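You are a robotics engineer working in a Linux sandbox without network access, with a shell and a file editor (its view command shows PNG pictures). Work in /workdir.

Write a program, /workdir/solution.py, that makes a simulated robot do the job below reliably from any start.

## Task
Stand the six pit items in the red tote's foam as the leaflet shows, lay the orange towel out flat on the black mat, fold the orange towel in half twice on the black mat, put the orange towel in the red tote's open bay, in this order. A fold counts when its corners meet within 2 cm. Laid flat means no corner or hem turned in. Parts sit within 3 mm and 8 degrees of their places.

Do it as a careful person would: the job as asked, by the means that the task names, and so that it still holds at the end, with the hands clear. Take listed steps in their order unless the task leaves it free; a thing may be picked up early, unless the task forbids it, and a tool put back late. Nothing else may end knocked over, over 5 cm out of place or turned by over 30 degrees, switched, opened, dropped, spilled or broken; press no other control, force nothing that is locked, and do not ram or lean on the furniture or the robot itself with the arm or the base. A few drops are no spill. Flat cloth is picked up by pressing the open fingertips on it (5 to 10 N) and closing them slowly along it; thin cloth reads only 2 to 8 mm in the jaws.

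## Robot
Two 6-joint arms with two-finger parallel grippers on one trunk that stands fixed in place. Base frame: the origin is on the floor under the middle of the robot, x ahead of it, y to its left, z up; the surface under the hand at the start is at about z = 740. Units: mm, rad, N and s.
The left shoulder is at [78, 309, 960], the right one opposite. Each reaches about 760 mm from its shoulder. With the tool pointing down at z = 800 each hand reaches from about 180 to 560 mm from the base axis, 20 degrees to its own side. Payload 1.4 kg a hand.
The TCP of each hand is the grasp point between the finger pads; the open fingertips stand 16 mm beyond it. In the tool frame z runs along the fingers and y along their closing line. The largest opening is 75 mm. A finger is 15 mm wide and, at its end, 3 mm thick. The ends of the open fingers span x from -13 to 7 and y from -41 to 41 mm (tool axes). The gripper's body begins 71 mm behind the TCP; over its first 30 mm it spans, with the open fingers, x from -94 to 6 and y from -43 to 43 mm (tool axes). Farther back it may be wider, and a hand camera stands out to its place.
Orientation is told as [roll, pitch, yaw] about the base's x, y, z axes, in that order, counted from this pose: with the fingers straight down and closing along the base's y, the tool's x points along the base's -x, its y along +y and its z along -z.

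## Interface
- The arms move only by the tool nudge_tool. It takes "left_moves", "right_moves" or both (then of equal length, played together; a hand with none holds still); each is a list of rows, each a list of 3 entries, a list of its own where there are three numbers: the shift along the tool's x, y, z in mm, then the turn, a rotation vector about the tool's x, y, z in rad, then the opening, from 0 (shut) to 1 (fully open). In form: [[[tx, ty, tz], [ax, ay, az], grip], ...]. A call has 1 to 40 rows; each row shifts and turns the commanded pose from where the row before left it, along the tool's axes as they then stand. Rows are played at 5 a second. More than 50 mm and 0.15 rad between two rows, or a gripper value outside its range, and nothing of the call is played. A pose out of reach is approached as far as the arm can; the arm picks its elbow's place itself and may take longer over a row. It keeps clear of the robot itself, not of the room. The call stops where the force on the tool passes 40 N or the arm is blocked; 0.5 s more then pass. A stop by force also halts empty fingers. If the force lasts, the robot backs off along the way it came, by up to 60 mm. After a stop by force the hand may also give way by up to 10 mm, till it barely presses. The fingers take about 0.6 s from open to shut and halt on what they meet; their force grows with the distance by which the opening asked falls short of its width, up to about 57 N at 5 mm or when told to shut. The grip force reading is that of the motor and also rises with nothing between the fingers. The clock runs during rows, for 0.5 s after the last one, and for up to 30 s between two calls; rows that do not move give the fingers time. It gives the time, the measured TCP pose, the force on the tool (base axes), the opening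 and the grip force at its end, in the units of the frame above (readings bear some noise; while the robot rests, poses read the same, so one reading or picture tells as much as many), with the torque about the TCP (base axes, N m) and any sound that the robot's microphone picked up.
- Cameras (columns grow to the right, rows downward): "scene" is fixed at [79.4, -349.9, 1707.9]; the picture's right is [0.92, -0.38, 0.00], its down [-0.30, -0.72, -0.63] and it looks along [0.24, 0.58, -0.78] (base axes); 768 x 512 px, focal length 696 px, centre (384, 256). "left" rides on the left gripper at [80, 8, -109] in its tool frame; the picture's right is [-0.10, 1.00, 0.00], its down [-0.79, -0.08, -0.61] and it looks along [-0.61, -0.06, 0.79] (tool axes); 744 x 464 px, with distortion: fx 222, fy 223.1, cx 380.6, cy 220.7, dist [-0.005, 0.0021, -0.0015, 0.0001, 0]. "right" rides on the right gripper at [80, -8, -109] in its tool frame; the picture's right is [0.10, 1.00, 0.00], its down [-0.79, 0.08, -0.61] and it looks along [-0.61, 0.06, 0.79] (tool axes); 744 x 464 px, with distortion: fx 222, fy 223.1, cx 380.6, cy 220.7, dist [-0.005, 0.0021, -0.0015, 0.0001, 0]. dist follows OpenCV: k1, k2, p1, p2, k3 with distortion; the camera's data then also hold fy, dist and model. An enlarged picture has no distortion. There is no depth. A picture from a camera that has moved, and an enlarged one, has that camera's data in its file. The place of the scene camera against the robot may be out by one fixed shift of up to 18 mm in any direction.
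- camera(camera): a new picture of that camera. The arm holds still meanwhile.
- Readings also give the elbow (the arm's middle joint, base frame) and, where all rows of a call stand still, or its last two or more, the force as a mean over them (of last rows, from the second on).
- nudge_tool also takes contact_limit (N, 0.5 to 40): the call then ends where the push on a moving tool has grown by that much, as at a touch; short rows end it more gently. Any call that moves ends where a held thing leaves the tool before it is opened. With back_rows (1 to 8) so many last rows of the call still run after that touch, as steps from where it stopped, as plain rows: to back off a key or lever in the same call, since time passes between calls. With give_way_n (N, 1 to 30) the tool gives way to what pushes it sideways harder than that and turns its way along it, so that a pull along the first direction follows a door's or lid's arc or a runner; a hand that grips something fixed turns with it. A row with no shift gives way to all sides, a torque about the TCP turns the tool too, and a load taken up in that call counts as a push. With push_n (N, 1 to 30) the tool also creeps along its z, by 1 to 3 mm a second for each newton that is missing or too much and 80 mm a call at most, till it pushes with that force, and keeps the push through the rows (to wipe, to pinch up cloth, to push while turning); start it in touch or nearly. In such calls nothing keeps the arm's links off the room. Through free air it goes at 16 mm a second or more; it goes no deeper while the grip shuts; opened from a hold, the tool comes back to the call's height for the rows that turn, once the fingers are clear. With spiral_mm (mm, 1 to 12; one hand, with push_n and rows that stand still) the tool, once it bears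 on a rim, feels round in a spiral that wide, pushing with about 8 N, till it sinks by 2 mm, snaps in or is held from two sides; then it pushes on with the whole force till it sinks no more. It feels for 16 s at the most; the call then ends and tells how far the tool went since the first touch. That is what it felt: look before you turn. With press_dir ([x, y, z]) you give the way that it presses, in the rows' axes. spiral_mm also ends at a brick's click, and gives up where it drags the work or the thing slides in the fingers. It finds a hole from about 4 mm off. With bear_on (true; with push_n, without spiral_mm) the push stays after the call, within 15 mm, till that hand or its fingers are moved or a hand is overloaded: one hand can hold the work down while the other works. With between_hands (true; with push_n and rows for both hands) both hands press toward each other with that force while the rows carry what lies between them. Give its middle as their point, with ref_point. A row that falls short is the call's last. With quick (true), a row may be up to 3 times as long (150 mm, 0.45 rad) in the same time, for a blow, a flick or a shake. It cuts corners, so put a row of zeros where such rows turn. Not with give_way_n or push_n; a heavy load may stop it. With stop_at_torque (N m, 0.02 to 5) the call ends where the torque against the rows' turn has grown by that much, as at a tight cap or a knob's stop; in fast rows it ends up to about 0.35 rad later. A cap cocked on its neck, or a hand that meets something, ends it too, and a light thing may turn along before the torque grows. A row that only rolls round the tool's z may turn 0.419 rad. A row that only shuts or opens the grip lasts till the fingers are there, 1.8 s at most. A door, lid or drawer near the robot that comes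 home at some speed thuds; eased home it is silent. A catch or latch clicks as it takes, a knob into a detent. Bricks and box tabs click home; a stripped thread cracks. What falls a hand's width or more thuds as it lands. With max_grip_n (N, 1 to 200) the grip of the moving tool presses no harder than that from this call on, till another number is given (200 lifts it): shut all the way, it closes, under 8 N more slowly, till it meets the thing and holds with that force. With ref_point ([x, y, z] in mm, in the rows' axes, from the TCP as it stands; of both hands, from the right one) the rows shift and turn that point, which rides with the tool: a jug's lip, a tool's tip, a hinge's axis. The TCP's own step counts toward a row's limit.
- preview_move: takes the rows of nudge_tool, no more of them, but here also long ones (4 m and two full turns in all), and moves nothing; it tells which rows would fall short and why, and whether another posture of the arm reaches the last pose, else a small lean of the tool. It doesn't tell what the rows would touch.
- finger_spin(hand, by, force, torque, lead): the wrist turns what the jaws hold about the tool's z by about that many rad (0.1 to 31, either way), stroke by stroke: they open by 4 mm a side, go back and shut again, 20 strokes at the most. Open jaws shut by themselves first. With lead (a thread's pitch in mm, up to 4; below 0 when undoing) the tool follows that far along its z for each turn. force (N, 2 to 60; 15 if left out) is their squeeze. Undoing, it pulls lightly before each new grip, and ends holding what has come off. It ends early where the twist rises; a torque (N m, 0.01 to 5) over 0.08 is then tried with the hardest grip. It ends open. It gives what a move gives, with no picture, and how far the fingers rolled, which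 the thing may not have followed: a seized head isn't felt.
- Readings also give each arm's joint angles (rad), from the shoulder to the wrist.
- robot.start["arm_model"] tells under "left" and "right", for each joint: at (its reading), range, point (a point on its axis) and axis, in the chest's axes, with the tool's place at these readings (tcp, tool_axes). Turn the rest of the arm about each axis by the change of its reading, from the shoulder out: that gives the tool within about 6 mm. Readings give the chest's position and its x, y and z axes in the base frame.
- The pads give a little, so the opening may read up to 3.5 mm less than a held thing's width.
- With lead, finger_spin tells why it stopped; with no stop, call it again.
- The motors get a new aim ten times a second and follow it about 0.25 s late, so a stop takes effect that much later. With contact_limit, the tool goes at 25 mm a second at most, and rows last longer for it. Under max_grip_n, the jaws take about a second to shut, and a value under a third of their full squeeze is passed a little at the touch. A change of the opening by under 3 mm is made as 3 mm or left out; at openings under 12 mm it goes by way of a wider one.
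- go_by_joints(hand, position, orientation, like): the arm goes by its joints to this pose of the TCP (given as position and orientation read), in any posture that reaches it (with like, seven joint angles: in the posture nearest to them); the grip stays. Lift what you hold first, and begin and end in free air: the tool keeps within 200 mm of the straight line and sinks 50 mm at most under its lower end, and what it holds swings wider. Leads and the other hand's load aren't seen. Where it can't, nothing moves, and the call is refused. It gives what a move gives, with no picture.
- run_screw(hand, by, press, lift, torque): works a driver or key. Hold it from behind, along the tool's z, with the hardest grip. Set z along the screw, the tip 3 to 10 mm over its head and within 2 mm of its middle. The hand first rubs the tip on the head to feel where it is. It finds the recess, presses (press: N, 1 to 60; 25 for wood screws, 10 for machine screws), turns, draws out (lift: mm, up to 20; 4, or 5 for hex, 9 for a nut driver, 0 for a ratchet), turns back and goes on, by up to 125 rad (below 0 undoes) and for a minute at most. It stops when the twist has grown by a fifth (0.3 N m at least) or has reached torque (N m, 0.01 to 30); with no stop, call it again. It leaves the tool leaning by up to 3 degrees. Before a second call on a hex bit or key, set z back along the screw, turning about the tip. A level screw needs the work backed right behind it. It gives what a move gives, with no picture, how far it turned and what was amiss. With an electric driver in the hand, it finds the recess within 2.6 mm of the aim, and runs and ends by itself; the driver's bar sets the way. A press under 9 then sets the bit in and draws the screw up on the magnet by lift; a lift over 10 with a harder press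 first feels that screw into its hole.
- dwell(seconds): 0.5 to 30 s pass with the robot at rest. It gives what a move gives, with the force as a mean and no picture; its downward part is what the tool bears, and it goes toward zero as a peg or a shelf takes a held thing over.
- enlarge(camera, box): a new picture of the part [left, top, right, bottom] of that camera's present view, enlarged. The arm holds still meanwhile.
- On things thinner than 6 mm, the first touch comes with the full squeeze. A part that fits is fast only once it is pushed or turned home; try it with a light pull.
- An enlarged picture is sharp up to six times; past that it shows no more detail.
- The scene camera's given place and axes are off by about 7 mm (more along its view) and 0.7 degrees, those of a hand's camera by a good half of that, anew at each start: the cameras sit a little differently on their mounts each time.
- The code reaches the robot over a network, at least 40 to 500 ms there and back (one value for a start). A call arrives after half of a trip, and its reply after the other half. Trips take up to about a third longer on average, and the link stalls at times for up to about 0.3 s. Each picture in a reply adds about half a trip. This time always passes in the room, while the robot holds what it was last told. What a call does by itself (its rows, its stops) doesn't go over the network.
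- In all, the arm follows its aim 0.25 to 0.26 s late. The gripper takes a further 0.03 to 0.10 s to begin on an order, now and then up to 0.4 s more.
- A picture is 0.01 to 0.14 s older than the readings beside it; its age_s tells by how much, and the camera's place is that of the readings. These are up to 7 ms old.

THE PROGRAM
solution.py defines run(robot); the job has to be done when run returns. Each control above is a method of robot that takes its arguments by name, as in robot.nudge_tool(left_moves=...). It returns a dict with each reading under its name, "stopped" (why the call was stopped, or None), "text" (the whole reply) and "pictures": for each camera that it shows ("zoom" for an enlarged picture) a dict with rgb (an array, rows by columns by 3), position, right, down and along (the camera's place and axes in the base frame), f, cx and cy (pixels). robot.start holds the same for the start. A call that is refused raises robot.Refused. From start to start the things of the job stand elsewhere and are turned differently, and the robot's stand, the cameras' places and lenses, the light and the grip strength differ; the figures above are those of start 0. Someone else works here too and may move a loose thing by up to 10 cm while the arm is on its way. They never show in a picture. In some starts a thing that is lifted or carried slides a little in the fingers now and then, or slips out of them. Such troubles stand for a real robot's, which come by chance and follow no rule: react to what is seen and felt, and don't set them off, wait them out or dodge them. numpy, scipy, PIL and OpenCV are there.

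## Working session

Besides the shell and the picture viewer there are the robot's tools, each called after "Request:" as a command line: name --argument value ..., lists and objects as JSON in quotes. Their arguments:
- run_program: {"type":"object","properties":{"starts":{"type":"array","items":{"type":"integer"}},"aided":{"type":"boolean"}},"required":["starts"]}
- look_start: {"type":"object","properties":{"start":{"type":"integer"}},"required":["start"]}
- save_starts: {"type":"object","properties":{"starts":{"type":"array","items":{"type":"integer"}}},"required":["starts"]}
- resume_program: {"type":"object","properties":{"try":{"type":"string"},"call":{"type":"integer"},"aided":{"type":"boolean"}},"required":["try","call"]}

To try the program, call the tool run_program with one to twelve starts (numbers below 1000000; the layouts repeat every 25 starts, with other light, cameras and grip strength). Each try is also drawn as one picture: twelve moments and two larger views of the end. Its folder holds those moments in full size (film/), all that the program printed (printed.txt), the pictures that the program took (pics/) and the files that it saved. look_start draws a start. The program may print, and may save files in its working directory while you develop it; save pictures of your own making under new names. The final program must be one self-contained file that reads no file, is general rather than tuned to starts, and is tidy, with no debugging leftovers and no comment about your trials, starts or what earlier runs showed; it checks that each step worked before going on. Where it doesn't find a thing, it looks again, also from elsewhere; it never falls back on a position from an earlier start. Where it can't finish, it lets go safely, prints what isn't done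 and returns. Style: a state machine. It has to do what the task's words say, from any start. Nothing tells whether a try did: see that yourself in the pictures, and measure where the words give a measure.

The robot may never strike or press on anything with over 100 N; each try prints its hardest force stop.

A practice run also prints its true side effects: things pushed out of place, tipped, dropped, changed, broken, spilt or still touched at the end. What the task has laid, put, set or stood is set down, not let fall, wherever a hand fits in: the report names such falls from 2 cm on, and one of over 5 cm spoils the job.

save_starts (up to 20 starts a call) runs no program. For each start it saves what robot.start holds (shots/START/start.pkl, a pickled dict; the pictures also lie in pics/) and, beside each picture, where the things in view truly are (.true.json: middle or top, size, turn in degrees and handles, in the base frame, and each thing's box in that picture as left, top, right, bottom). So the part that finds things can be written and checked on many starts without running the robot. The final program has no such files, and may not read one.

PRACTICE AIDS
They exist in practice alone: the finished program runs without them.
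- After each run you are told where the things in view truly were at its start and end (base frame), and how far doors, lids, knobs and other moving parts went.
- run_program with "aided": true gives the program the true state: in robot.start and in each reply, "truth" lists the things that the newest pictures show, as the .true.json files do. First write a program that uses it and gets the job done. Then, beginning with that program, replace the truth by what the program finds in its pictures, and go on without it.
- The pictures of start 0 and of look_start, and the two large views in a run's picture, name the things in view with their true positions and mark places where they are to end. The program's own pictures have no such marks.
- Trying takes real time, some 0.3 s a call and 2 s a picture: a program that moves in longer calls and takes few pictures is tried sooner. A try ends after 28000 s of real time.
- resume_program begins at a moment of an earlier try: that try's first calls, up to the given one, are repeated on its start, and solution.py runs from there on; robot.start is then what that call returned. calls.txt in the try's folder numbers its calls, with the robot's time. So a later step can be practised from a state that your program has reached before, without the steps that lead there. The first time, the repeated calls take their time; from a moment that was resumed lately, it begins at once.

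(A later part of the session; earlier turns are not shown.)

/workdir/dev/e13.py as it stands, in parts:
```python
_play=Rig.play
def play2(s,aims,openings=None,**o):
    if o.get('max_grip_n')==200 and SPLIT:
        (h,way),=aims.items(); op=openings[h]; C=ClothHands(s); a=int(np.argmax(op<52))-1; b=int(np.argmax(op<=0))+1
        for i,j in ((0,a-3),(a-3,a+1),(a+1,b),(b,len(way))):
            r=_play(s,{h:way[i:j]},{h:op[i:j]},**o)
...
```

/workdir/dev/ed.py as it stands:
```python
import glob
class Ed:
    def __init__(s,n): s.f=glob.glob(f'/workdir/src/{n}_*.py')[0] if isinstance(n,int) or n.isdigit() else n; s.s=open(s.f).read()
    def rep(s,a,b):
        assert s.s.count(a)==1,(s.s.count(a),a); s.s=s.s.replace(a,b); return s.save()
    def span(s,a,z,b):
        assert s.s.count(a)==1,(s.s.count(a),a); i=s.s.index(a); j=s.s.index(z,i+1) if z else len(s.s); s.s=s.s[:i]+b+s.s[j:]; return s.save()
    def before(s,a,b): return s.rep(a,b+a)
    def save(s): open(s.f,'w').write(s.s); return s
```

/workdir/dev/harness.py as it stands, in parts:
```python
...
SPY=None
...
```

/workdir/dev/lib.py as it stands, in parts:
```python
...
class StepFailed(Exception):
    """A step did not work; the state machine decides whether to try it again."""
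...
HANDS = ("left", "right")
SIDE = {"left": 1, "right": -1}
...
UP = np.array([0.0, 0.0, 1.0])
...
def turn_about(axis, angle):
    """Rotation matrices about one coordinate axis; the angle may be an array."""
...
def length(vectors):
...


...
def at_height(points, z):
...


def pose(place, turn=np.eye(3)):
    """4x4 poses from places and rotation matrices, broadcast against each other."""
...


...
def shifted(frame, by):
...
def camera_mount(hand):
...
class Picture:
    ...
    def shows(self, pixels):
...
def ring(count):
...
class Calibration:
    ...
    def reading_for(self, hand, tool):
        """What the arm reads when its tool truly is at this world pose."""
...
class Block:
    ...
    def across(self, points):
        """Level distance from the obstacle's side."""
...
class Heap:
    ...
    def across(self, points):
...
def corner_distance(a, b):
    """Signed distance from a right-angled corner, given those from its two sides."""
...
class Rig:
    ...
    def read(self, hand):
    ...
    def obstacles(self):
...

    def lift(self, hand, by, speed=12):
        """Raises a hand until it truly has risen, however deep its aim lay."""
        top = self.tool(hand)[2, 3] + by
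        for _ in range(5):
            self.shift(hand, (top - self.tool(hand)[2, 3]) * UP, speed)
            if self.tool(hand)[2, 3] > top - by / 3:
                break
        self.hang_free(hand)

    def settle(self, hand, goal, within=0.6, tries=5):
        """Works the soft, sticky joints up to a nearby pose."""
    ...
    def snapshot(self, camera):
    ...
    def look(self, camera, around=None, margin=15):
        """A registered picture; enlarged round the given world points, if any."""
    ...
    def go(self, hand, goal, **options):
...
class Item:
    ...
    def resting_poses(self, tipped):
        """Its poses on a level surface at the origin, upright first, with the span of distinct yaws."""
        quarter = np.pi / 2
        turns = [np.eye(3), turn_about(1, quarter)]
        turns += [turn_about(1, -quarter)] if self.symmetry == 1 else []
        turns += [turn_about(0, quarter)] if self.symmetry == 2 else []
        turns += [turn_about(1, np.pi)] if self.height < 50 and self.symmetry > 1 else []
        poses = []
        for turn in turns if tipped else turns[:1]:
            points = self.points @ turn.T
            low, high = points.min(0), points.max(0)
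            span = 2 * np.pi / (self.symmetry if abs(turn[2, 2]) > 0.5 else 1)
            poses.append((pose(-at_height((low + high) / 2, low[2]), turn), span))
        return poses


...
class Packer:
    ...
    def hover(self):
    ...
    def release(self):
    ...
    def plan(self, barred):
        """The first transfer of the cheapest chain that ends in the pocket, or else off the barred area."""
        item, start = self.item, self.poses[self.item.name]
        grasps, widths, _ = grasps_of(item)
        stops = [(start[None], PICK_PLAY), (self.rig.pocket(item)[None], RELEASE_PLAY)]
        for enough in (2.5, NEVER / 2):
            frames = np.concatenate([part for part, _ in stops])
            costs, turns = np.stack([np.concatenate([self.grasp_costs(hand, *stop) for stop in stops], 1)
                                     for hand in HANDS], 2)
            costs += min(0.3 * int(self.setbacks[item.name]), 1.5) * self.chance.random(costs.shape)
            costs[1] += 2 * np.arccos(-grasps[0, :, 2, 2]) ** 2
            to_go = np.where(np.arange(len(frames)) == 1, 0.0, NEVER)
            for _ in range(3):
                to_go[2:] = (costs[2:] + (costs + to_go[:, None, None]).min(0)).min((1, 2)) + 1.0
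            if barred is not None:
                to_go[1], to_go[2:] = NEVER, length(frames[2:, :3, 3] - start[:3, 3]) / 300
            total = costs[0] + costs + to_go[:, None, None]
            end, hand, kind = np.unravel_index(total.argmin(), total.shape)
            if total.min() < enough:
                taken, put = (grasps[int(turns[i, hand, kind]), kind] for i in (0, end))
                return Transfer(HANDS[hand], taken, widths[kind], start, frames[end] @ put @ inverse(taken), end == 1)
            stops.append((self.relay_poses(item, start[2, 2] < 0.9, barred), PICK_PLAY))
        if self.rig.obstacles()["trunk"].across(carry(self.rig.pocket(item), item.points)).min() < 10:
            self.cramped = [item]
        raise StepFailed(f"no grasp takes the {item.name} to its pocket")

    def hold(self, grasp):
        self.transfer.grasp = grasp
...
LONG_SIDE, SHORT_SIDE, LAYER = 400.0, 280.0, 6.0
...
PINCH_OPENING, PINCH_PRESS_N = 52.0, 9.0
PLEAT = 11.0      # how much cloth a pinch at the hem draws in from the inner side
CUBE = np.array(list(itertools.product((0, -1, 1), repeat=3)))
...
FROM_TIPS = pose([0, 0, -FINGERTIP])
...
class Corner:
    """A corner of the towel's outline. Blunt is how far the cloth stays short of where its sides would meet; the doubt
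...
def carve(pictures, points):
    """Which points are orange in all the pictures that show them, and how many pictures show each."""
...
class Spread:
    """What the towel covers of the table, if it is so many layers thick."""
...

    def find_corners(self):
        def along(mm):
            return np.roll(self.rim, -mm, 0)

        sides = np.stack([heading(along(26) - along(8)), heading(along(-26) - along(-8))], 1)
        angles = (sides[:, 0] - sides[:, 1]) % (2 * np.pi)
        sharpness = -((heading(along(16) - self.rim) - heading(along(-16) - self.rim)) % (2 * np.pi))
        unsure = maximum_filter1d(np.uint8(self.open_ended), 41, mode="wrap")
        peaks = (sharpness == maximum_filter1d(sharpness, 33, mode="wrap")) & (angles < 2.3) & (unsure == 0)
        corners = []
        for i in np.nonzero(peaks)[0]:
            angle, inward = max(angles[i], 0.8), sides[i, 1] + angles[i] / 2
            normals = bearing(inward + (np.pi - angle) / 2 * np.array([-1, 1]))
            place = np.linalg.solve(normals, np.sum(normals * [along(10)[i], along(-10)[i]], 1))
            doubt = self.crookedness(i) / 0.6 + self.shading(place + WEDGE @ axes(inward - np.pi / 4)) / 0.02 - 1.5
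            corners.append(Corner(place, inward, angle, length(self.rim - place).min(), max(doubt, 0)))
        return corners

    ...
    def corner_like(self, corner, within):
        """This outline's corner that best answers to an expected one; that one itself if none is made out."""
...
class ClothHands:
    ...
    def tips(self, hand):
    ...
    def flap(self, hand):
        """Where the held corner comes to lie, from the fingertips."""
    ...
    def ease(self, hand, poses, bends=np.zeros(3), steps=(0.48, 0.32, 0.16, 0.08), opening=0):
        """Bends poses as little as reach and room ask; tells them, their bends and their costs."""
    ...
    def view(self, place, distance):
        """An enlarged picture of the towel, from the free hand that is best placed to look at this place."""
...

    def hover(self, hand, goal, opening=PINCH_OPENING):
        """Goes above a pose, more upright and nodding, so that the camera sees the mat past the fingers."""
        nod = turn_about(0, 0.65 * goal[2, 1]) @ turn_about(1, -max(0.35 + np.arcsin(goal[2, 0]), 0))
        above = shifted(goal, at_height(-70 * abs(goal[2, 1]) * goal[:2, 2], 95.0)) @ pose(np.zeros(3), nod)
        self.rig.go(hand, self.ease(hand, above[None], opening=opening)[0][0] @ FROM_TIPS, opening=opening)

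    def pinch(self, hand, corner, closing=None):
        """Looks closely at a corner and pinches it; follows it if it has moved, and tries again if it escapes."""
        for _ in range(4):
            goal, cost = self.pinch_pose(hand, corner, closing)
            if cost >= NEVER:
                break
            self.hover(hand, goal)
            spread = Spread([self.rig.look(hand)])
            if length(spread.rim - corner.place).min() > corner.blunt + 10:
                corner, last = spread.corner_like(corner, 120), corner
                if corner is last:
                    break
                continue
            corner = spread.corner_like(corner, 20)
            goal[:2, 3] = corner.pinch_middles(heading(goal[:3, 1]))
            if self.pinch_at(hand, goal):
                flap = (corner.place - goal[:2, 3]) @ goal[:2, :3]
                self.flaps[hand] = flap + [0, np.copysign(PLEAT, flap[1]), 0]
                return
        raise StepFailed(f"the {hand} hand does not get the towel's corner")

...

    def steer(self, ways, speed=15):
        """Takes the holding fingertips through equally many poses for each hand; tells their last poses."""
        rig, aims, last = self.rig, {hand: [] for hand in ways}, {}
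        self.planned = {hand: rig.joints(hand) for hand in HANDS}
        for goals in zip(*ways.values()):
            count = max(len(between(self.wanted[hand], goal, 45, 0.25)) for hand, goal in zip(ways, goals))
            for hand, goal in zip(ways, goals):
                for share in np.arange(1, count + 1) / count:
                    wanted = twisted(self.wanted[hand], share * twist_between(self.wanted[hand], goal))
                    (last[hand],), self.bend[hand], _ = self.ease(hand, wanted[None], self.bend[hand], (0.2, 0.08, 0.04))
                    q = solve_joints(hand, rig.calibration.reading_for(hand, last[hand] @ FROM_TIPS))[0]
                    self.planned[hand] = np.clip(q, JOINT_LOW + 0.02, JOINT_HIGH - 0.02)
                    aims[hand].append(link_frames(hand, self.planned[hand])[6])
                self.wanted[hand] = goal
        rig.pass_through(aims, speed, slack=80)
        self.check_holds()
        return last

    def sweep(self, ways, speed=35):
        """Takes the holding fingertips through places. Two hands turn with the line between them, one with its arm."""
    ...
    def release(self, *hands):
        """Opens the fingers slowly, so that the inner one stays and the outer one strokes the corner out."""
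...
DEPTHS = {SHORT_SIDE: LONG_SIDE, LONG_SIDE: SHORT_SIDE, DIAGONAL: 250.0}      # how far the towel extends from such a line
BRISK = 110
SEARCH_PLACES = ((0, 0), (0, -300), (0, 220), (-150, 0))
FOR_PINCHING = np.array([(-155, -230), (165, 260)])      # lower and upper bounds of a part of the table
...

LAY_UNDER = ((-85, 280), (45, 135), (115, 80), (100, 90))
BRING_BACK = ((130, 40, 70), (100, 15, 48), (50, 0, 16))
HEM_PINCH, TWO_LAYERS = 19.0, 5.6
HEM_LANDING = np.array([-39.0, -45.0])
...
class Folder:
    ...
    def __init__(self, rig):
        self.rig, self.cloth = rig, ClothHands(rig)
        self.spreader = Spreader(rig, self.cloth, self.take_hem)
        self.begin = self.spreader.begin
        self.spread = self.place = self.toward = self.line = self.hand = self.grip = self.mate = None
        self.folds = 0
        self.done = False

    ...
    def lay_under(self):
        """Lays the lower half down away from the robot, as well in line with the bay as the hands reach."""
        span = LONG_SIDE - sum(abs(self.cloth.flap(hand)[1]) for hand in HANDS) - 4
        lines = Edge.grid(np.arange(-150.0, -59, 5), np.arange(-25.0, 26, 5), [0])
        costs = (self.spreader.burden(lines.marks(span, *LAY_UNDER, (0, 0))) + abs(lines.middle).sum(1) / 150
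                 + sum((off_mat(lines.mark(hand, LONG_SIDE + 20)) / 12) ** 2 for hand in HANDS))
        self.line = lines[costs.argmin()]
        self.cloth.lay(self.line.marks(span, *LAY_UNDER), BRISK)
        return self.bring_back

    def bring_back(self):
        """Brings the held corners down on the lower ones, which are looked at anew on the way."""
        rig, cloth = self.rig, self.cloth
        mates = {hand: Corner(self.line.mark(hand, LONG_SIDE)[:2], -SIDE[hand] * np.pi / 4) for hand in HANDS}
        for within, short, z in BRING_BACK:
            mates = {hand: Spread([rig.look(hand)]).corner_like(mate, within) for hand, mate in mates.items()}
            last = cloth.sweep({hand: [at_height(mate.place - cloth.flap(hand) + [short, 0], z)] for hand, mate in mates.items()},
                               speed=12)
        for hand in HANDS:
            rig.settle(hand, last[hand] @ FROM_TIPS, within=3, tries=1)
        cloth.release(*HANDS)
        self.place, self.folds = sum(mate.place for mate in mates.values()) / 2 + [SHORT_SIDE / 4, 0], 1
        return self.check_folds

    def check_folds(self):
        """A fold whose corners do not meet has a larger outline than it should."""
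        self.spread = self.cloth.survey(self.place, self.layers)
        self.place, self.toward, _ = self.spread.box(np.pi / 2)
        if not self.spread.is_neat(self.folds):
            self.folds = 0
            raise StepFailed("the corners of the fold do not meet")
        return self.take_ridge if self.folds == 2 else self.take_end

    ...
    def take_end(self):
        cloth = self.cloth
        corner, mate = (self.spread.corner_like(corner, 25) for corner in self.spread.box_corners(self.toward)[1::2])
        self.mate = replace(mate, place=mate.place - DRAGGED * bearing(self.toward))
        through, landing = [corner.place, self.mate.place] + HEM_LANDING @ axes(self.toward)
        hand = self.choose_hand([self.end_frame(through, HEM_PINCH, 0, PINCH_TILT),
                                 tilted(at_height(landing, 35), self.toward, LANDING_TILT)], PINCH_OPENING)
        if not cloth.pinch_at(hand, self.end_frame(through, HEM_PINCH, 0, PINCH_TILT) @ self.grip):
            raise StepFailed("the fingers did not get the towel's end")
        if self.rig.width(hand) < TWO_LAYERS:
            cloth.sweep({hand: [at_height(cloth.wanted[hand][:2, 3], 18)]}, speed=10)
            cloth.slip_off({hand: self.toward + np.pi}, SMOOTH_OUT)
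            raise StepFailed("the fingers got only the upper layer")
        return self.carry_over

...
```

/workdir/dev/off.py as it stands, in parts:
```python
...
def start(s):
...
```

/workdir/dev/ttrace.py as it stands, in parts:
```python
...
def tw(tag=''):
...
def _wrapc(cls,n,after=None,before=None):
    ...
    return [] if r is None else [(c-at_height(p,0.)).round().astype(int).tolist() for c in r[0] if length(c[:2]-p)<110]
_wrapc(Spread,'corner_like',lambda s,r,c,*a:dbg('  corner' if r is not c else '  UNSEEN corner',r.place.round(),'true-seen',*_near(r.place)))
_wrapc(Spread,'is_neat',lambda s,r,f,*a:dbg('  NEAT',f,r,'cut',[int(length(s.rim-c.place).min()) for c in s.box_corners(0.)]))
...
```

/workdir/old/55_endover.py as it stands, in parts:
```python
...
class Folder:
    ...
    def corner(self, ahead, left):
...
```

```bash
cd /workdir/dev; cat > e_.py <<'E'
from ed import Ed
Ed(35).rep("if self.height < 50 and self.symmetry > 1 else []","if self.labels else []")
Ed(40).rep("""            self.cramped = [item]
        raise""","""            self.cramped = [item]
        if self.setbacks[item.name] >= 2:
            del self.poses[item.name]
        raise""")
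e=Ed(45)
e.span("    def hover(self, hand, goal","    def pinch(self",'''    def hover(self, hand, goal, opening=PINCH_OPENING):
        """Goes above a pose, more upright and nodding, so that the camera sees the mat past the fingers; but no
        farther than lets it see that place past the shoulder plate."""
        nods = turn_about(0, 0.65 * goal[2, 1]) @ turn_about(1, np.arange(0, 0.7, 0.1) - max(0.35 + np.arcsin(goal[2, 0]), 0))
        above = shifted(goal, at_height(-70 * abs(goal[2, 1]) * goal[:2, 2], 95.0)) @ pose(np.zeros(3), nods)
        tools = self.ease(hand, above, opening=opening)[0] @ FROM_TIPS
        sights, plate = np.linspace((tools @ camera_mount(hand))[:, :3, 3], goal[:3, 3], 40), self.rig.obstacles()["trunk"]
        room = corner_distance(plate.across(sights), sights[..., 2] - plate.top).min(0)
        self.rig.go(hand, tools[np.minimum(room, 5).argmax()], opening=opening)

''')
e.rep("""            if length(spread.rim - corner.place).min() > corner.blunt + 10:
""","""            if spread.shows(corner.place) and length(spread.rim - corner.place).min() > corner.blunt + 10:
""")
e.before("    def find_corners(self):",'''    def shows(self, place):
        return carve(self.pictures, at_height(place + 10 * ring(8), 0.0))[1].all()

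''')
e.rep('''    def steer(self, ways, speed=15):
        """Takes the holding fingertips through equally many poses for each hand; tells their last poses."""
        rig, aims, last = self.rig, {hand: [] for hand in ways}, {}
''','''    def steer(self, ways, speed=15):
        """Takes the holding fingertips through equally many poses for each hand; tells their last poses. Careful moves
        make up for the sag that the arms have at their start."""
        rig, aims, last = self.rig, {hand: [] for hand in ways}, {}
        sags = {hand: np.clip((rig.aim[hand] - rig.read(hand))[2, 3], -20, 30) * (speed <= CAREFUL) * UP for hand in ways}
''')
e.rep("rig.calibration.reading_for(hand, last[hand] @ FROM_TIPS))[0]","rig.calibration.reading_for(hand, shifted(last[hand], sags[hand]) @ FROM_TIPS))[0]")
e.rep("PLEAT = 11.0 ","CAREFUL, BRISK = 12, 110      # speeds, in mm a row\nPLEAT = 11.0 ")
Ed(50).rep("BRISK = 110\n","")
e=Ed(55)
e.span("LAY_UNDER = ","HEM_PINCH,",'''LAY_UNDER = ((-50, 280), (80, 135), (150, 80), (135, 90))
PRE_SHEAR = {"left": 2.0, "right": 9.0}      # the second fold pushes the upper layer out at the right end
''')
e.rep("np.arange(-150.0, -59, 5)","np.arange(-165.0, -64, 5)")
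e.span("    def bring_back(self):","    def check_folds",'''    def find_mates(self):
        """Brings the held corners back step by step, till each hand's camera has the lower corner in view."""
        rig, cloth = self.rig, self.cloth
        for _ in range(7):
            self.mates, ways = {}, {}
            for hand in HANDS:
                guess = Corner(cloth.wanted[hand][:2, 3] + cloth.flap(hand) - [75, 0], -SIDE[hand] * np.pi / 4)
                mate = Spread([rig.look(hand)]).corner_like(guess, 70)
                ways[hand] = [at_height(np.maximum(mate.place - cloth.flap(hand) + [40, 0], FOR_PINCHING[0]), 62.0)]
                if mate is not guess:
                    self.mates[hand] = mate
            cloth.sweep(ways, CAREFUL)
            if len(self.mates) == 2:
                return self.bring_down
        raise StepFailed("the lower corners are not in sight")

    def bring_down(self):
        """Brings the held corners down on the lower ones, which are looked at anew on the way."""
        rig, cloth = self.rig, self.cloth
        for short, z in BRING_DOWN:
            self.mates = {hand: Spread([rig.look(hand)]).corner_like(mate, 30) for hand, mate in self.mates.items()}
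            last = cloth.sweep({hand: [at_height(mate.place - cloth.flap(hand) + [short, PRE_SHEAR[hand]], z)]
                                for hand, mate in self.mates.items()}, CAREFUL)
        for hand in HANDS:
            rig.settle(hand, last[hand] @ FROM_TIPS, within=3, tries=1)
        cloth.release(*HANDS)
        self.place, self.folds = sum(mate.place for mate in self.mates.values()) / 2 + [SHORT_SIDE / 4, 0], 1
        return self.check_folds

''')
e.rep("return self.bring_back","return self.find_mates").rep("self.mate = None","self.mates = self.mate = None").before("PRE_SHEAR =","BRING_DOWN = ((10, 45), (0, 26))\n")
e.rep("speed=12)\n        rig.settle(hand, last","CAREFUL)\n        rig.settle(hand, last").rep("18)]}, speed=10)","18)]}, CAREFUL)")
E
python3 e_.py; cat >> e13.py <<'E'
_wrapc(ClothHands,'release',before=lambda s,*a:(s.rig.snapshot('scene'),tw(f'RELEASE call {SPY.n} {s.tips("left").round()} {s.tips("right").round()}')))
E
python3 build.py tw.py ttrace.py e13.py; grep -n "STATE take_hem" ../runs/081*/log.txt | cut -c1-80
```

```text
../runs/081_start76/log.txt:878:STATE take_hem   call 389 real 811
../runs/081_start79/log.txt:700:STATE take_hem   call 335 real 796
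../runs/081_start79/log.txt:999:STATE take_hem   call 493 real 1450
../runs/081_start85/log.txt:594:STATE take_hem   call 267 real 548
../runs/081_start88/log.txt:883:STATE take_hem   call 443 real 934
../runs/081_start88/log.txt:1581:STATE take_hem   call 824 real 2470
../runs/081_start90/log.txt:860:STATE take_hem   call 401 real 948
../runs/081_start90/log.txt:886:STATE take_hem   call 412 real 974
../runs/081_start90/log.txt:912:STATE take_hem   call 423 real 997
../runs/081_start90/log.txt:938:STATE take_hem   call 434 real 1019
../runs/081_start90/log.txt:964:STATE take_hem   call 445 real 1039
../runs/081_start90/log.txt:990:STATE take_hem   call 456 real 1062
../runs/081_start90/log.txt:1016:STATE take_hem   call 467 real 1087
../runs/081_start90/log.txt:1042:STATE take_hem   call 478 real 1119
../runs/081_start90/log.txt:1068:STATE take_hem   call 489 real 1143
../runs/081_start90/log.txt:1094:STATE take_hem   call 500 real 1168
../runs/081_start90/log.txt:1120:STATE take_hem   call 511 real 1192
../runs/081_start90/log.txt:1146:STATE take_hem   call 522 real 1216
../runs/081_start90/log.txt:1172:STATE take_hem   call 533 real 1240
../runs/081_start90/log.txt:1198:STATE take_hem   call 544 real 1260
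../runs/081_start90/log.txt:1224:STATE take_hem   call 555 real 1282
../runs/081_start90/log.txt:1250:STATE take_hem   call 566 real 1304
../runs/081_start90/log.txt:1276:STATE take_hem   call 577 real 1326
../runs/081_start90/log.txt:1302:STATE take_hem   call 588 real 1348
../runs/081_start90/log.txt:1328:STATE take_hem   call 599 real 1370
../runs/081_start90/log.txt:1354:STATE take_hem   call 610 real 1392
../runs/081_start93/log.txt:820:STATE take_hem   call 343 real 689
../runs/081_start93/log.txt:1139:STATE take_hem   call 511 real 1357
../runs/081_start93/log.txt:1644:STATE take_hem   call 776 real 2264
../runs/081_start95/log.txt:804:STATE take_hem   call 372 real 861
../runs/081_start96/log.txt:1090:STATE take_hem   call 546 real 1426
```

Request:
resume_program --try "081_start93" --call 343 --aided true

```text
start 93: the program ran to its end; ended at 693 s after 119 calls; force stops 0; side effects: none; picture: runs/082_start93/film.png
truly, at the start (base frame, mm): yellow oil bottle middle [546.0, 124.0, 781.0], turned -89.0 degrees; blue cleaner bottle middle [463.0, 18.0, 778.0], turned -94.0 degrees; clear wheel tube middle [488.0, 121.0, 766.0], turned 49.0 degrees; green battery tin middle [644.0, -17.0, 759.0], turned 145.0 degrees; purple step gauge middle [416.0, 96.0, 756.0], turned -122.0 degrees; pink grease pot middle [536.0, 44.0, 759.0], turned 158.0 degrees; orange towel middle [472.0, 264.0, 767.0], its own corners [[390.0, 308.0, 745.0], [486.0, 192.0, 745.0], [407.0, 249.0, 768.0], [571.0, 355.0, 749.0]], 22% lying open; black mat top [535.0, 160.0, 742.0], turned -90.0 degrees; red tote's open bay top [571.0, -230.0, 744.0], turned -90.0 degrees; red tote middle [525.0, -230.0, 754.0], turned -90.0 degrees
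truly, at the end (base frame, mm): yellow oil bottle middle [407.0, -138.0, 793.0], turned -135.0 degrees; blue cleaner bottle middle [407.0, -187.0, 790.0], turned -34.0 degrees; clear wheel tube middle [406.0, -242.0, 778.0], turned 35.0 degrees; green battery tin middle [405.0, -307.0, 771.0], turned 90.0 degrees; purple step gauge middle [448.0, -195.0, 768.0], turned -90.0 degrees; pink grease pot middle [448.0, -290.0, 771.0], turned 129.0 degrees; orange towel middle [564.0, -222.0, 755.0], its own corners [[490.0, -142.0, 770.0], [503.0, -129.0, 747.0], [500.0, -130.0, 753.0], [492.0, -127.0, 766.0]], 27% lying open; black mat top [535.0, 160.0, 742.0], turned -90.0 degrees; red tote's open bay top [572.0, -231.0, 744.0], turned -91.0 degrees; red tote middle [526.0, -231.0, 754.0], turned -91.0 degrees; black motor box middle [440.0, -470.0, 758.0], turned 7.0 degrees; shipping label middle [608.0, -505.0, 815.0], turned -90.0 degrees; label feeder middle [646.0, -505.0, 777.0], turned -90.0 degrees; yellow wheel box middle [448.0, -545.0, 755.0], turned -4.0 degrees; white shell box middle [495.0, -630.0, 774.0], turned 0.0 degrees; pit kit leaflet middle [884.0, -161.0, 873.0], turned -92.0 degrees
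real 290 s
```

```bash
cd /workdir/dev; ./T 082 190 | sed -n '/STATE take_hem/,$p' | sed 's/real.*//;s/true-seen//;s/ bend.*//'
```

```text
STATE take_hem call 13 
 corner [-151 -194]  [-3,1,4]
 corner [-145 188]  [-3,0,3]
 corner [-149 -196]  [-5,3,4]
 PINCH right [-139 -174] closing 89.0 lean 24.0 width 3.9 tips [-143 -174 27] true [-17,1,28]
 corner [-156 176]  [-1,0,3]
 PINCH left [-133 156] closing 89.0 lean 24.0 width 4.2 tips [-141 147 28] true [-31,-11,30]
STATE lay_under call 26 
TOWEL [-117 158 276] [-120 -156 276]
TOWEL [ 9 159 122] [ 8 -158 124]
TOWEL [ 65 159 77] [ 67 -157 85]
 LAY l [-115 166 280] [ 70 166 90] at [ 65 159 77] r [-115 -166 280] [ 70 -166 90] at [ 67 -157 85]
STATE find_mates call 33 
 UNSEEN corner [-29 197]  [-54,6,3] [68,-40,68]
 UNSEEN corner [ -15 -199]  [-77,5,5] [66,42,84]
TOWEL [ 31 158 64] [ 36 -155 74]
 UNSEEN corner [-64 197]  [-19,6,3] [70,-41,58]
 UNSEEN corner [ -50 -199]  [-42,5,5] [73,43,77]
TOWEL [ -5 157 64] [ -3 -153 48]
 UNSEEN corner [-99 197]  [15,6,3] [70,-39,67]
 UNSEEN corner [ -85 -199]  [-7,5,5] [71,45,50]
TOWEL [-39 158 64] [ -36 -154 63]
 corner [-82 204]  [-2,-1,3] [19,-46,67]
 corner [ -90 -195]  [-2,1,5] [41,42,64]
TOWEL [-23 164 67] [ -42 -147 62]
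STATE bring_down call 49 
 corner [-83 204]  [-1,-1,3] [36,-37,70]
 corner [ -90 -196]  [-2,2,5] [36,50,64]
TOWEL [-57 167 41] [ -68 -143 46]
 corner [-81 204]  [-3,-1,3] [-1,-35,43]
 corner [ -89 -195]  [-3,1,5] [9,52,47]
TOWEL [-64 168 28] [ -78 -143 26]
TOWEL RELEASE call 60 [-60 171 29] [ -78 -143 26] [[-92,-194,4],[-84,203,3],[-85,173,32],[-90,-141,28]] 0.5
TOWEL [-62 195 117] [ -81 -173 117]
STATE check_folds call 63 
 BOX 0.47 [-23 0] [402 143] (-92,-189 0.0T) (-89,205 8.8T) (54,200 0.0) (45,-205 0.9)
TOWEL [[-94,-195,4],[-85,203,3],[-90,196,7],[-97,-189,14]] 0.51
 GAP survey pairs [[-3,6,10],[-5,-7,4]] at [ -94 -195 4]
 NEAT 1 True cut [10,6,1,1]
STATE take_end call 70 
 corner [ -92 -189]  [-2,-6,4] [-5,0,14]
 corner [-89 205]  [4,-2,3] [-1,-9,7]
 PINCH left [ -47 -173] closing 89.0 lean 18.0 width 7.6 tips [ -43 -172 35] true [-43,-18,36] [-44,-20,49]
STATE carry_over call 78 
 corner [-89 179]  [0,4,3] [-5,-3,7]
 corner [-89 182]  [0,1,3] [-5,-6,7] [-4,-106,99]
 corner [-90 183]  [-2,-81,55] [1,0,3] [-4,-7,7] [-3,-74,67]
TOWEL [-49 173 125] [-319 -547 235]
STATE check_folds call 89 
 BOX 0.22 [-33 88] [195 139] (-101,-7 0.0) (-98,187 8.8T) (41,180 0.7) (33,-2 0.0)
TOWEL [[-99,173,27],[-88,187,3],[-94,181,8],[-99,187,23]] 0.27
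 GAP survey 17 [[-6,-6,5],[-11,0,20],[-11,-14,24]] at [-88 187 3]
 NEAT 2 True cut [6,2,10,3]
STATE take_ridge call 95 
 PINCH right [-37 9] closing 88.0 lean 6.0 width 8.1 tips [-39 -16 21] true
STATE draw_into_bay call 107 
TOWEL [-313 222 240] [ 34 -481 104]
STATE check_bay call 113 
 BOX 0.22 [ 29 -384] [198 136] (-25,-485 0.0) (-40,-287 2.6T) (97,-287 1.2) (99,-469 1.1)
TOWEL [[-45,-302,28],[-32,-289,5],[-35,-290,11],[-43,-287,24]] 0.27
 GAP survey 18 [[-3,-1,6],[-11,2,19],[-13,-13,23]] at [ -32 -289 5]
```

```bash
cd /workdir/dev; ./T 081_start81 250 | grep -A2 "BOX 0.79"; ./T 081_start81 250 | grep -A1 "BOX 0.68 \[-5"; python3 pk.py 3 0.7 081_start81:777,780,467 081_start96:447,520,544; ./T 081_start96 | grep -B3 "NEAT 0" | grep -A3 -B1 "BOX 0.9" | grep "STATE\|NEAT\|TOWEL" | cut -c1-100
```

```text
 BOX 0.79 [-26 -33] [402 237] (-144,158 0.0T) (88,173 6.9) (98,-221 1.3)
TOWEL [[40,158,9],[48,-222,10],[-122,-236,12],[-144,158,3]] 0.82
 NEAT 0 False cut [20,9,10,1]
 BOX 0.68 [-5 9] [350 294] (-172,-115 1.5) (-94,206 0.6T) (111,165 2.4) (110,-190 14.4)
TOWEL [[-93,204,3],[-141,-57,3],[101,-173,11],[48,168,11]] 0.68
STATE inspect call 382 real 761
TOWEL [[118,-193,3],[123,195,11],[-152,191,3],[-130,-207,3]] 0.98
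 NEAT 0 False cut [16,3,14,1]
STATE choose call 389 real 773
STATE inspect call 416 real 871
TOWEL [[125,-196,3],[119,201,12],[-148,187,4],[-147,-188,5]] 0.99
 NEAT 0 False cut [9,15,11,10]
STATE choose call 423 real 884
STATE inspect call 504 real 1274
TOWEL [[-152,-185,4],[-145,196,6],[125,192,9],[116,-199,16]] 0.99
 NEAT 0 False cut [16,2,6,8]
STATE choose call 511 real 1288
STATE inspect call 539 real 1413
TOWEL [[-150,-190,4],[-150,191,6],[120,195,8],[118,-196,16]] 0.98
 NEAT 0 True cut [13,3,8,8]
```

View /tmp/m.png

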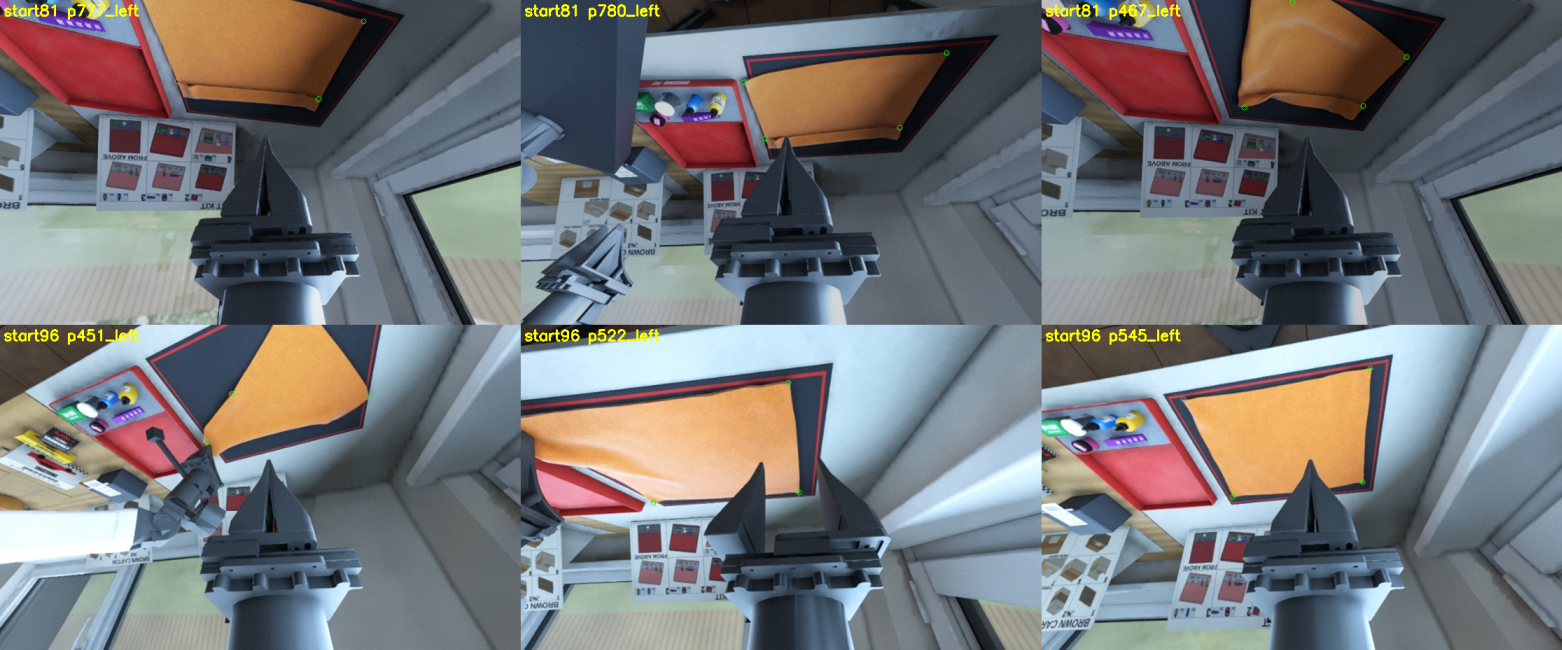

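```bash
cd /workdir/dev; for r in 075_start5 075_start6 075_start7 081; do ./T $r 250; done | grep -A2 "BOX 0.9\|BOX 0.8[6-9]" | grep -v "^--" | sed 's/ BOX //;s/ (.*//;s/TOWEL//;s/NEAT 0//' | paste - - - | sed -E 's/^([0-9.]+) \[[^]]*\]/\1/;s/\t/ /g' | sort | awk '{k=$4} !s[k]++' | cut -c1-150
```

```text
0.87 [285 392]  [[154,-191,33],[-150,-233,3],[-155,47,3],[148,47,9]] 0.88 STATE choose call 583 real 2022
0.87 [368 280]  [[158,-174,3],[124,120,11],[-141,111,24],[-119,-202,3]] 0.88   False cut [2,6,6,9]
0.87 [394 280]  [[-107,-234,10],[-194,129,1],[83,153,3],[74,-238,1]] 0.9   False cut [31,10,33,3]
0.88 [281 369]  [[162,202,14],[-139,239,4],[-168,-38,3],[178,-64,31]] 0.88 STATE choose call 309 real 608
0.89 [399 279]  [[-98,-244,6],[-194,129,1],[81,160,3],[94,-237,3]] 0.91   False cut [35,10,25,3]
0.89 [408 282]  [[134,122,6],[84,-194,5],[-171,-192,4],[-49,183,9]] 0.9   False cut [9,23,45,29]
0.90 [394 285]  [[-171,-186,3],[-144,192,3],[127,183,9],[57,-181,27]] 0.93   False cut [2,12,44,10]
0.90 [399 282]  [[79,165,3],[144,-204,5],[-125,-169,3],[-65,221,4]] 0.92   False cut [6,16,6,47]
0.91 [394 286]  [[-161,-183,3],[-150,198,5],[121,200,7],[67,-179,8]] 0.94   False cut [1,9,50,12]
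0.92 [402 278]  [[-38,228,12],[-187,-116,2],[86,-171,4],[144,222,3]] 0.94   False cut [6,41,3,15]
0.93 [394 287]  [[-166,-180,3],[-144,196,4],[126,190,6],[98,-204,8]] 0.97   False cut [6,11,18,13]
0.93 [397 284]  [[90,-213,3],[125,182,6],[-142,192,3],[-173,-185,2]] 0.97   False cut [5,13,18,14]
0.94 [395 284]  [[-162,-189,14],[-149,194,3],[121,188,9],[94,-201,16]] 0.97   False cut [8,8,18,9]
0.95 [400 284]  [[125,-199,5],[113,199,3],[-155,183,3],[-148,-193,3]] 0.97   True cut [16,10,9,13]
0.95 [401 282]  [[125,-196,3],[119,201,12],[-148,187,4],[-147,-188,5]] 0.99   False cut [9,15,11,10]
0.95 [403 280]  [[-196,-183,1],[-151,199,3],[121,169,3],[67,-226,3]] 0.99   False cut [16,7,12,7]
0.96 [397 285]  [[-142,183,3],[-151,-197,6],[116,-210,3],[133,185,3]] 1.0   True cut [6,8,13,8]
0.96 [397 286]  [[-83,-189,3],[-90,206,3],[185,208,1],[190,-183,1]] 1.0   True cut [10,7,10,5]
0.96 [398 282]  [[-148,-194,3],[-153,190,4],[117,199,3],[125,-198,3]] 0.99   True cut [9,3,10,10]
0.96 [398 283]  [[-150,-190,4],[-150,191,6],[120,195,8],[118,-196,16]] 0.98   True cut [13,3,8,8]
0.96 [398 283]  [[-152,-185,4],[-145,196,6],[125,192,9],[116,-199,16]] 0.99   False cut [16,2,6,8]
0.96 [398 283]  [[-164,-193,3],[-157,191,3],[112,193,7],[107,-204,3]] 0.98   True cut [7,3,10,10]
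0.96 [398 283]  [[120,193,3],[121,-203,6],[-150,-199,3],[-150,187,3]] 0.99   True cut [6,5,9,12]
0.96 [398 284]  [[123,201,8],[121,-194,7],[-151,-183,3],[-145,205,5]] 0.98   True cut [8,2,8,11]
0.96 [398 285]  [[123,193,7],[106,-202,5],[-159,-187,4],[-146,198,4]] 0.98   True cut [6,7,14,12]
0.96 [399 284]  [[-147,190,3],[-145,-194,3],[128,-199,3],[125,199,6]] 0.98   True cut [8,7,10,7]
0.96 [400 281]  [[-156,-189,3],[-142,197,3],[129,195,3],[111,-200,3]] 0.99   True cut [5,12,11,8]
0.96 [400 283]  [[118,-193,3],[123,195,11],[-152,191,3],[-130,-207,3]] 0.98   False cut [16,3,14,1]
0.96 [400 283]  [[119,-206,6],[124,191,7],[-148,188,3],[-154,-193,4]] 0.99   True cut [9,8,7,8]
0.96 [400 284]  [[-147,-185,3],[-147,195,6],[121,203,10],[125,-191,10]] 0.99   True cut [12,8,5,10]
0.96 [404 278]  [[-175,-97,3],[-47,272,1],[208,181,1],[84,-196,3]] 1.0   True cut [11,8,3,12]
0.97 [396 287]  [[-104,-231,4],[-127,164,3],[145,171,12],[169,-212,2]] 1.0   True cut [10,9,8,1]
0.97 [397 287]  [[179,-207,1],[144,180,7],[-128,157,4],[-90,-237,2]] 1.0   True cut [9,8,12,3]
0.97 [399 282]  [[122,199,9],[123,-197,3],[-148,-190,3],[-148,197,6]] 0.99   True cut [7,3,8,6]
0.97 [401 276]  [[-158,-182,3],[-181,212,6],[95,227,3],[111,-166,3]] 1.0   True cut [13,3,6,4]
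0.97 [401 280]  [[-137,201,3],[-143,-195,3],[129,-201,3],[142,190,3]] 1.0   True cut [5,3,6,6]
0.97 [401 284]  [[-141,-207,3],[-150,181,10],[123,191,8],[130,-207,6]] 1.0   True cut [11,5,7,3]
0.97 [402 278]  [[108,-226,4],[98,167,11],[-180,157,5],[-158,-236,3]] 1.0   True cut [5,7,6,0]
0.97 [402 279]  [[-160,-194,4],[-187,202,1],[92,215,3],[109,-180,3]] 1.0   False cut [25,9,2,3]
0.97 [406 280]  [[-151,-202,4],[-193,190,1],[84,223,3],[119,-173,3]] 1.0   True cut [1,14,9,7]
0.98 [406 281]  [[-142,177,3],[-156,-216,6],[114,-223,3],[136,173,3]] 1.0   True cut [2,8,10,4]
```

```bash
cd /workdir/dev; grep -B7 "fell short" ../runs/081_start95/log.txt | grep -v "fix " | cut -c1-420; grep -h "stop\|Stop" ../runs/081_start85/log.txt | cut -c1-300 | grep -v contact_limit; grep -B12 "did not get the towel's end" ../runs/081_start85/log.txt | grep -v "fix " | cut -c1-250 | head -30
```

```text
  [602] camera camera=scene t=None real=1.9  
TOWEL stretched [[-115, 68, 395], [-62, 60, 44], [72, -164, 105], [29, -84, 401]] 0.16
STATE draw_out   call 602 real 1895
  [603] nudge_tool lx15 p[272.8, -283.2, 1159.7] F[-3.0, 7.1, -6.0] w3.5 g51.0 rx15 p[372.2, -459.5, 1145.9] F[0.9, 2.1, 2.0] w4.2 g51.4 quick=False t=1011.6 real=10.8  
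  [604] dwell seconds=1.0 t=1013.2 real=3.1  
  [605] nudge_tool lx5 p[321.2, -261.3, 1088.3] F[0.6, -2.3, 0.9] w3.4 g51.1 rx5 p[402.0, -445.9, 1110.1] F[-0.9, 0.0, -1.3] w4.2 g51.2 quick=True t=1014.4 real=2.6  ['right hand out of reach, approached as far as the arm can: row 2 (row 2: the arm would meet the other arm; short by 47.0 mm and 0.105 rad)']
Setback: the left arm fell short (out of reach).
--
  [773] camera camera=scene t=None real=1.6  
TOWEL stretched [[18, -71, 406], [100, -58, 104], [-127, 52, 160], [-118, 52, 415]] 0.15
STATE draw_out   call 773 real 2429
  [774] nudge_tool lx10 p[278.2, -264.6, 1160.6] F[2.3, -5.1, 0.8] w3.7 g50.5 rx10 p[376.0, -432.5, 1150.8] F[2.0, 0.6, 1.4] w3.8 g51.1 quick=False t=1351.0 real=6.4  
  [775] dwell seconds=1.0 t=1352.6 real=2.1  
  [776] nudge_tool lx5 p[292.2, -252.8, 1148.6] F[-1.6, 7.4, -5.1] w3.7 g51.0 rx5 p[394.2, -420.0, 1128.0] F[-0.6, 0.5, -1.2] w3.8 g50.8 quick=True t=1353.6 real=1.8  ['right hand out of reach, approached as far as the arm can: row 1 (row 1: the arm would meet the other arm; short by 5.0 mm and 0.017 rad)']
Setback: the left arm fell short (out of reach).
  [73] nudge_tool lx3 p[485.6, 378.2, 783.0] F[-1.4, -0.7, 0.9] w19.6 g53.8 max_grip_n=35 t=100.7 real=0.9 stopped in row 3 (left hand): the held thing left the tool; the commanded pose is now the measured one ['stopped in row 3 (left hand): the held thing left the tool; the commanded pose is now th
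  [102] nudge_tool lx3 p[327.9, 293.6, 787.7] F[0.3, 0.9, 0.0] w25.0 g14.4 max_grip_n=35 t=142.4 real=0.8 stopped in row 3 (left hand): the held thing left the tool; the commanded pose is now the measured one ['stopped in row 3 (left hand): the held thing left the tool; the commanded pose is now the
  [316] nudge_tool lx27 p[298.6, 191.0, 761.5] F[0.5, -0.6, 2.2] w37.9 g0.2 max_grip_n=200 t=488.2 real=5.9 stopped in row 11 (left hand): the held thing left the tool; the commanded pose is now the measured one ['stopped in row 11 (left hand): the held thing left the tool; the commanded pose is now
  [335] nudge_tool lx27 p[297.7, 187.3, 761.7] F[1.0, -1.0, 1.9] w28.6 g0.4 max_grip_n=200 t=525.3 real=13.3 stopped in row 13 (left hand): the held thing left the tool; the commanded pose is now the measured one ['stopped in row 13 (left hand): the held thing left the tool; the commanded pose is no
  [376] nudge_tool lx6 p[325.2, 360.6, 771.7] F[0.0, -1.1, 0.3] w54.9 g0.0  t=598.4 real=1.6 stopped in row 6 (left hand): the force on the tool passed its limit at 40 N (the readings are from after the stop); the commanded pose is now the measured one ['stops so far: 1, the hardest at 40 N', 'stopp
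  [377] nudge_tool lx11 p[326.2, 353.2, 755.5] F[-1.5, 1.7, 5.2] w6.7 g30.2  t=601.2 real=5.5  ['stops so far: 1, the hardest at 40 N']
  [378] nudge_tool lx4 p[326.7, 327.7, 782.5] F[-0.1, 1.0, -1.8] w6.5 g29.8  t=602.7 real=3.5  ['stops so far: 1, the hardest at 40 N']
  [379] nudge_tool lx15 p[419.9, 185.5, 820.5] F[-2.5, 2.4, 0.4] w6.4 g28.9 quick=False t=606.4 real=9.5  ['stops so far: 1, the hardest at 40 N']
  [381] nudge_tool lx20 p[412.0, -65.7, 784.5] F[-2.7, 2.8, 0.8] w6.0 g26.5 quick=False t=611.5 real=11.2  ['stops so far: 1, the hardest at 40 N']
  [382] nudge_tool lx8 p[414.3, -80.0, 809.8] F[-3.8, 5.5, 0.9] w41.7 g0.1  t=613.5 real=4.8  ["left hand out of reach, approached as far as the arm can: row 7 (row 7: the arm can't take that pose from this posture; short by 28.0 mm and 0.0 rad)", 'stops so far: 1, the hardest at 40 N']
  [383] nudge_tool lx3 p[414.8, -82.4, 869.8] F[1.1, -1.6, 1.2] w41.7 g0.1 quick=False t=614.9 real=0.6  ['stops so far: 1, the hardest at 40 N']
  [384] nudge_tool lx7 p[418.3, 9.4, 891.3] F[-5.1, 3.8, -2.1] w0.0 g41.6 quick=False t=617.0 real=0.9  ['stops so far: 1, the hardest at 40 N']
  [387] nudge_tool lx4 p[422.1, 90.5, 842.6] F[-4.5, 3.2, 0.4] w0.0 g42.0 quick=False t=619.5 real=2.1  ['stops so far: 1, the hardest at 40 N']
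  [309] nudge_tool rx18 p[203.3, -385.9, 1000.0] F[2.1, -0.4, 1.5] w0.0 g34.2 quick=False t=477.9 real=2.3  
  [310] nudge_tool lx7 p[293.7, 195.6, 860.1] F[0.9, -0.7, 0.7] w51.7 g0.1 quick=False t=480.0 real=0.9  
  [311] camera camera=left t=None real=1.3  
  [312] nudge_tool lx4 p[298.7, 197.1, 800.6] F[-5.0, 0.9, 0.1] w51.7 g0.1  t=482.1 real=0.8  
  [313] camera camera=left t=None real=1.2  
  [314] nudge_tool lx4 p[300.2, 197.8, 781.5] F[-0.2, -0.8, 1.6] w51.7 g0.1  t=483.8 real=1.2  
  [315] nudge_tool lx2 p[296.9, 200.0, 777.0] F[-1.0, 1.2, 1.2] w51.7 g0.3  t=484.8 real=0.7  
  [316] nudge_tool lx27 p[298.6, 191.0, 761.5] F[0.5, -0.6, 2.2] w37.9 g0.2 max_grip_n=200 t=488.2 real=5.9 stopped in row 11 (left hand): the held thing left the tool; the commanded pose is now the measured one ['stopped in row 11 (left hand): the h
  [317] nudge_tool lx1 p[298.8, 191.0, 761.4] F[-1.0, 0.0, 2.4] w51.9 g0.0  t=489.3 real=1.5  
  [318] nudge_tool lx5 p[296.5, 192.3, 847.6] F[-2.2, 0.5, -1.8] w51.9 g0.0  t=490.9 real=1.8  
Setback: the fingers did not get the towel's end.
--
  [328] nudge_tool rx18 p[203.7, -387.9, 1003.2] F[1.4, 0.1, 0.5] w0.0 g33.7 quick=False t=508.9 real=2.1  
  [329] nudge_tool lx8 p[297.6, 186.5, 858.7] F[0.0, 0.1, 1.0] w51.7 g0.1 quick=False t=511.1 real=1.0  
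  [330] camera camera=left t=None real=1.2  
  [331] nudge_tool lx4 p[299.4, 191.6, 804.1] F[-1.7, 0.7, 1.4] w51.7 g0.0  t=513.3 real=0.8  
  [332] camera camera=left t=None real=1.2  
  [333] nudge_tool lx4 p[298.1, 191.3, 781.2] F[0.2, 0.0, 0.8] w51.7 g0.0  t=515.0 real=0.7  
  [334] nudge_tool lx2 p[294.5, 192.7, 776.9] F[-1.3, -0.5, 1.1] w51.7 g0.0  t=516.0 real=0.8  
  [335] nudge_tool lx27 p[297.7, 187.3, 761.7] F[1.0, -1.0, 1.9] w28.6 g0.4 max_grip_n=200 t=525.3 real=13.3 stopped in row 13 (left hand): the held thing left the tool; the commanded pose is now the measured one ['stopped in row 13 (left hand): the 
  [336] nudge_tool lx1 p[297.9, 187.1, 761.6] F[-1.5, 0.6, 1.8] w51.6 g0.0  t=526.4 real=2.0  
  [337] nudge_tool lx5 p[296.0, 188.8, 847.5] F[-0.6, 0.4, -2.0] w51.6 g0.0  t=528.0 real=1.9  
Setback: the fingers did not get the towel's end.
```

```bash
cd /workdir/dev; cat t_lay.py; ./T 081_start95 | grep "LAY" | sed 's/ at \[[^]]*\]//g' | awk '!s[$0]++'; sed -n '/\[371\]/,/\[378\]/p' ../runs/081_start85/log.txt | cut -c1-200; python3 pk.py 2 0.7 081_start85:369,371
```

```text
from off import *
for f in ('074_start28/270','074_start25/217','074_start43/267','074_start31/444','074_start38/289','074_start45/79'):
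    rig,p=rig_at(f); rig.calibration.move_tote([0,-385,0]); seat_all(rig); F=Folder(rig); S=F.spreader; C=F.cloth; S.begin(); print(f,rig.root('left')[:2].round(),S.edge,S.width)
    S.lay_down=lambda ways,keepers=():print('    ',*[f'{h[0]} {w[0].round()} {w[-1].round()} d{length((w-rig.root(h))[:,:2]).max():.0f}' for h,w in ways.items()],keepers,'jostle',C.jostle(ways).max().round(1),'%.1fs'%(time.time()-t))
    S.corners={h:Corner(np.zeros(2),0,1.6,0,0) for h in HANDS}
    for S.held,span,S.turned_back in ((SHORT_SIDE,205,True),(LONG_SIDE,330,True),(LONG_SIDE,330,False),(DIAGONAL,420,True)):
        C.span=lambda:span; t=time.time(); print(span,end=''); S.draw_out()
    C.span=lambda:S.width-70; print('out',end=''); S.lay_out()
    rig.rest=C.pinch=lambda *a:0
    for h in HANDS: S.corners={h:0}; t=time.time(); print('trl',end=''); S.trail()
 LAY r [-160 145 470] [ 128 -175 25]
 LAY l [-313 -84 315] [-158 184 25] r [ 43 -290 315] [198 -21 25]
 LAY l [-142 -156 395] [-41 220 25] r [ 21 -200 395] [122 177 25]
 LAY l [-131 -182 420] [-24 219 25] r [ -50 -204 420] [ 57 197 25]
 LAY l [-116 235 385] [-116 -180 22] r [ 96 235 385] [ 96 -180 22]
 LAY l [-200 191 280] [-15 191 90] r [-200 -141 280] [ -15 -141 90]
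 LAY l [-275 154 300] [ 10 230 25] r [-201 -125 300] [ 84 -49 25]
 LAY l [-279 182 300] [ 6 259 25] r [-197 -123 300] [ 88 -47 25]
 LAY l [-279 182 300] [ 6 258 25] r [-197 -123 300] [ 88 -46 25]
 LAY l [-300 107 290] [-54 249 25] r [ -73 -287 290] [ 173 -144 25]
 LAY l [-126 260 470] [ -81 -168 25]
 LAY l [-137 -135 300] [-137 160 25] r [ 167 -135 300] [167 160 25]
 LAY l [-274 98 245] [-66 218 25] r [ -40 -308 245] [ 168 -188 25]
 LAY l [-121 235 385] [-121 -180 22] r [101 235 385] [ 101 -180 22]
  [371] nudge_tool lx6 p[319.6, 344.6, 812.7] F[-1.2, 0.6, 2.2] w54.9 g0.0  t=591.8 real=1.2  
  [372] camera camera=left t=None real=1.3  
     fix left 93 0.98 d [-0.3 -0.   0.4] [-0.1  0.1 -0.9] sd [0.3 0.5 0.7] tote [  -9.61 -391.54   -0.01]
  [373] nudge_tool lx4 p[316.7, 345.8, 793.5] F[-1.3, 1.0, 1.0] w54.9 g0.2  t=593.6 real=0.7  
  [374] nudge_tool lx2 p[317.3, 345.4, 790.4] F[-1.4, 1.4, 0.4] w54.9 g0.1  t=594.6 real=0.4  
  [375] nudge_tool lx6 p[319.8, 345.2, 770.8] F[-1.7, 0.5, 5.1] w54.7 g0.0 contact_limit=12 t=596.4 real=0.8  
  [376] nudge_tool lx6 p[325.2, 360.6, 771.7] F[0.0, -1.1, 0.3] w54.9 g0.0  t=598.4 real=1.6 stopped in row 6 (left hand): the force on the tool passed its limit at 40 N (the readings are from after t
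  [377] nudge_tool lx11 p[326.2, 353.2, 755.5] F[-1.5, 1.7, 5.2] w6.7 g30.2  t=601.2 real=5.5  ['stops so far: 1, the hardest at 40 N']
  [378] nudge_tool lx4 p[326.7, 327.7, 782.5] F[-0.1, 1.0, -1.8] w6.5 g29.8  t=602.7 real=3.5  ['stops so far: 1, the hardest at 40 N']
```

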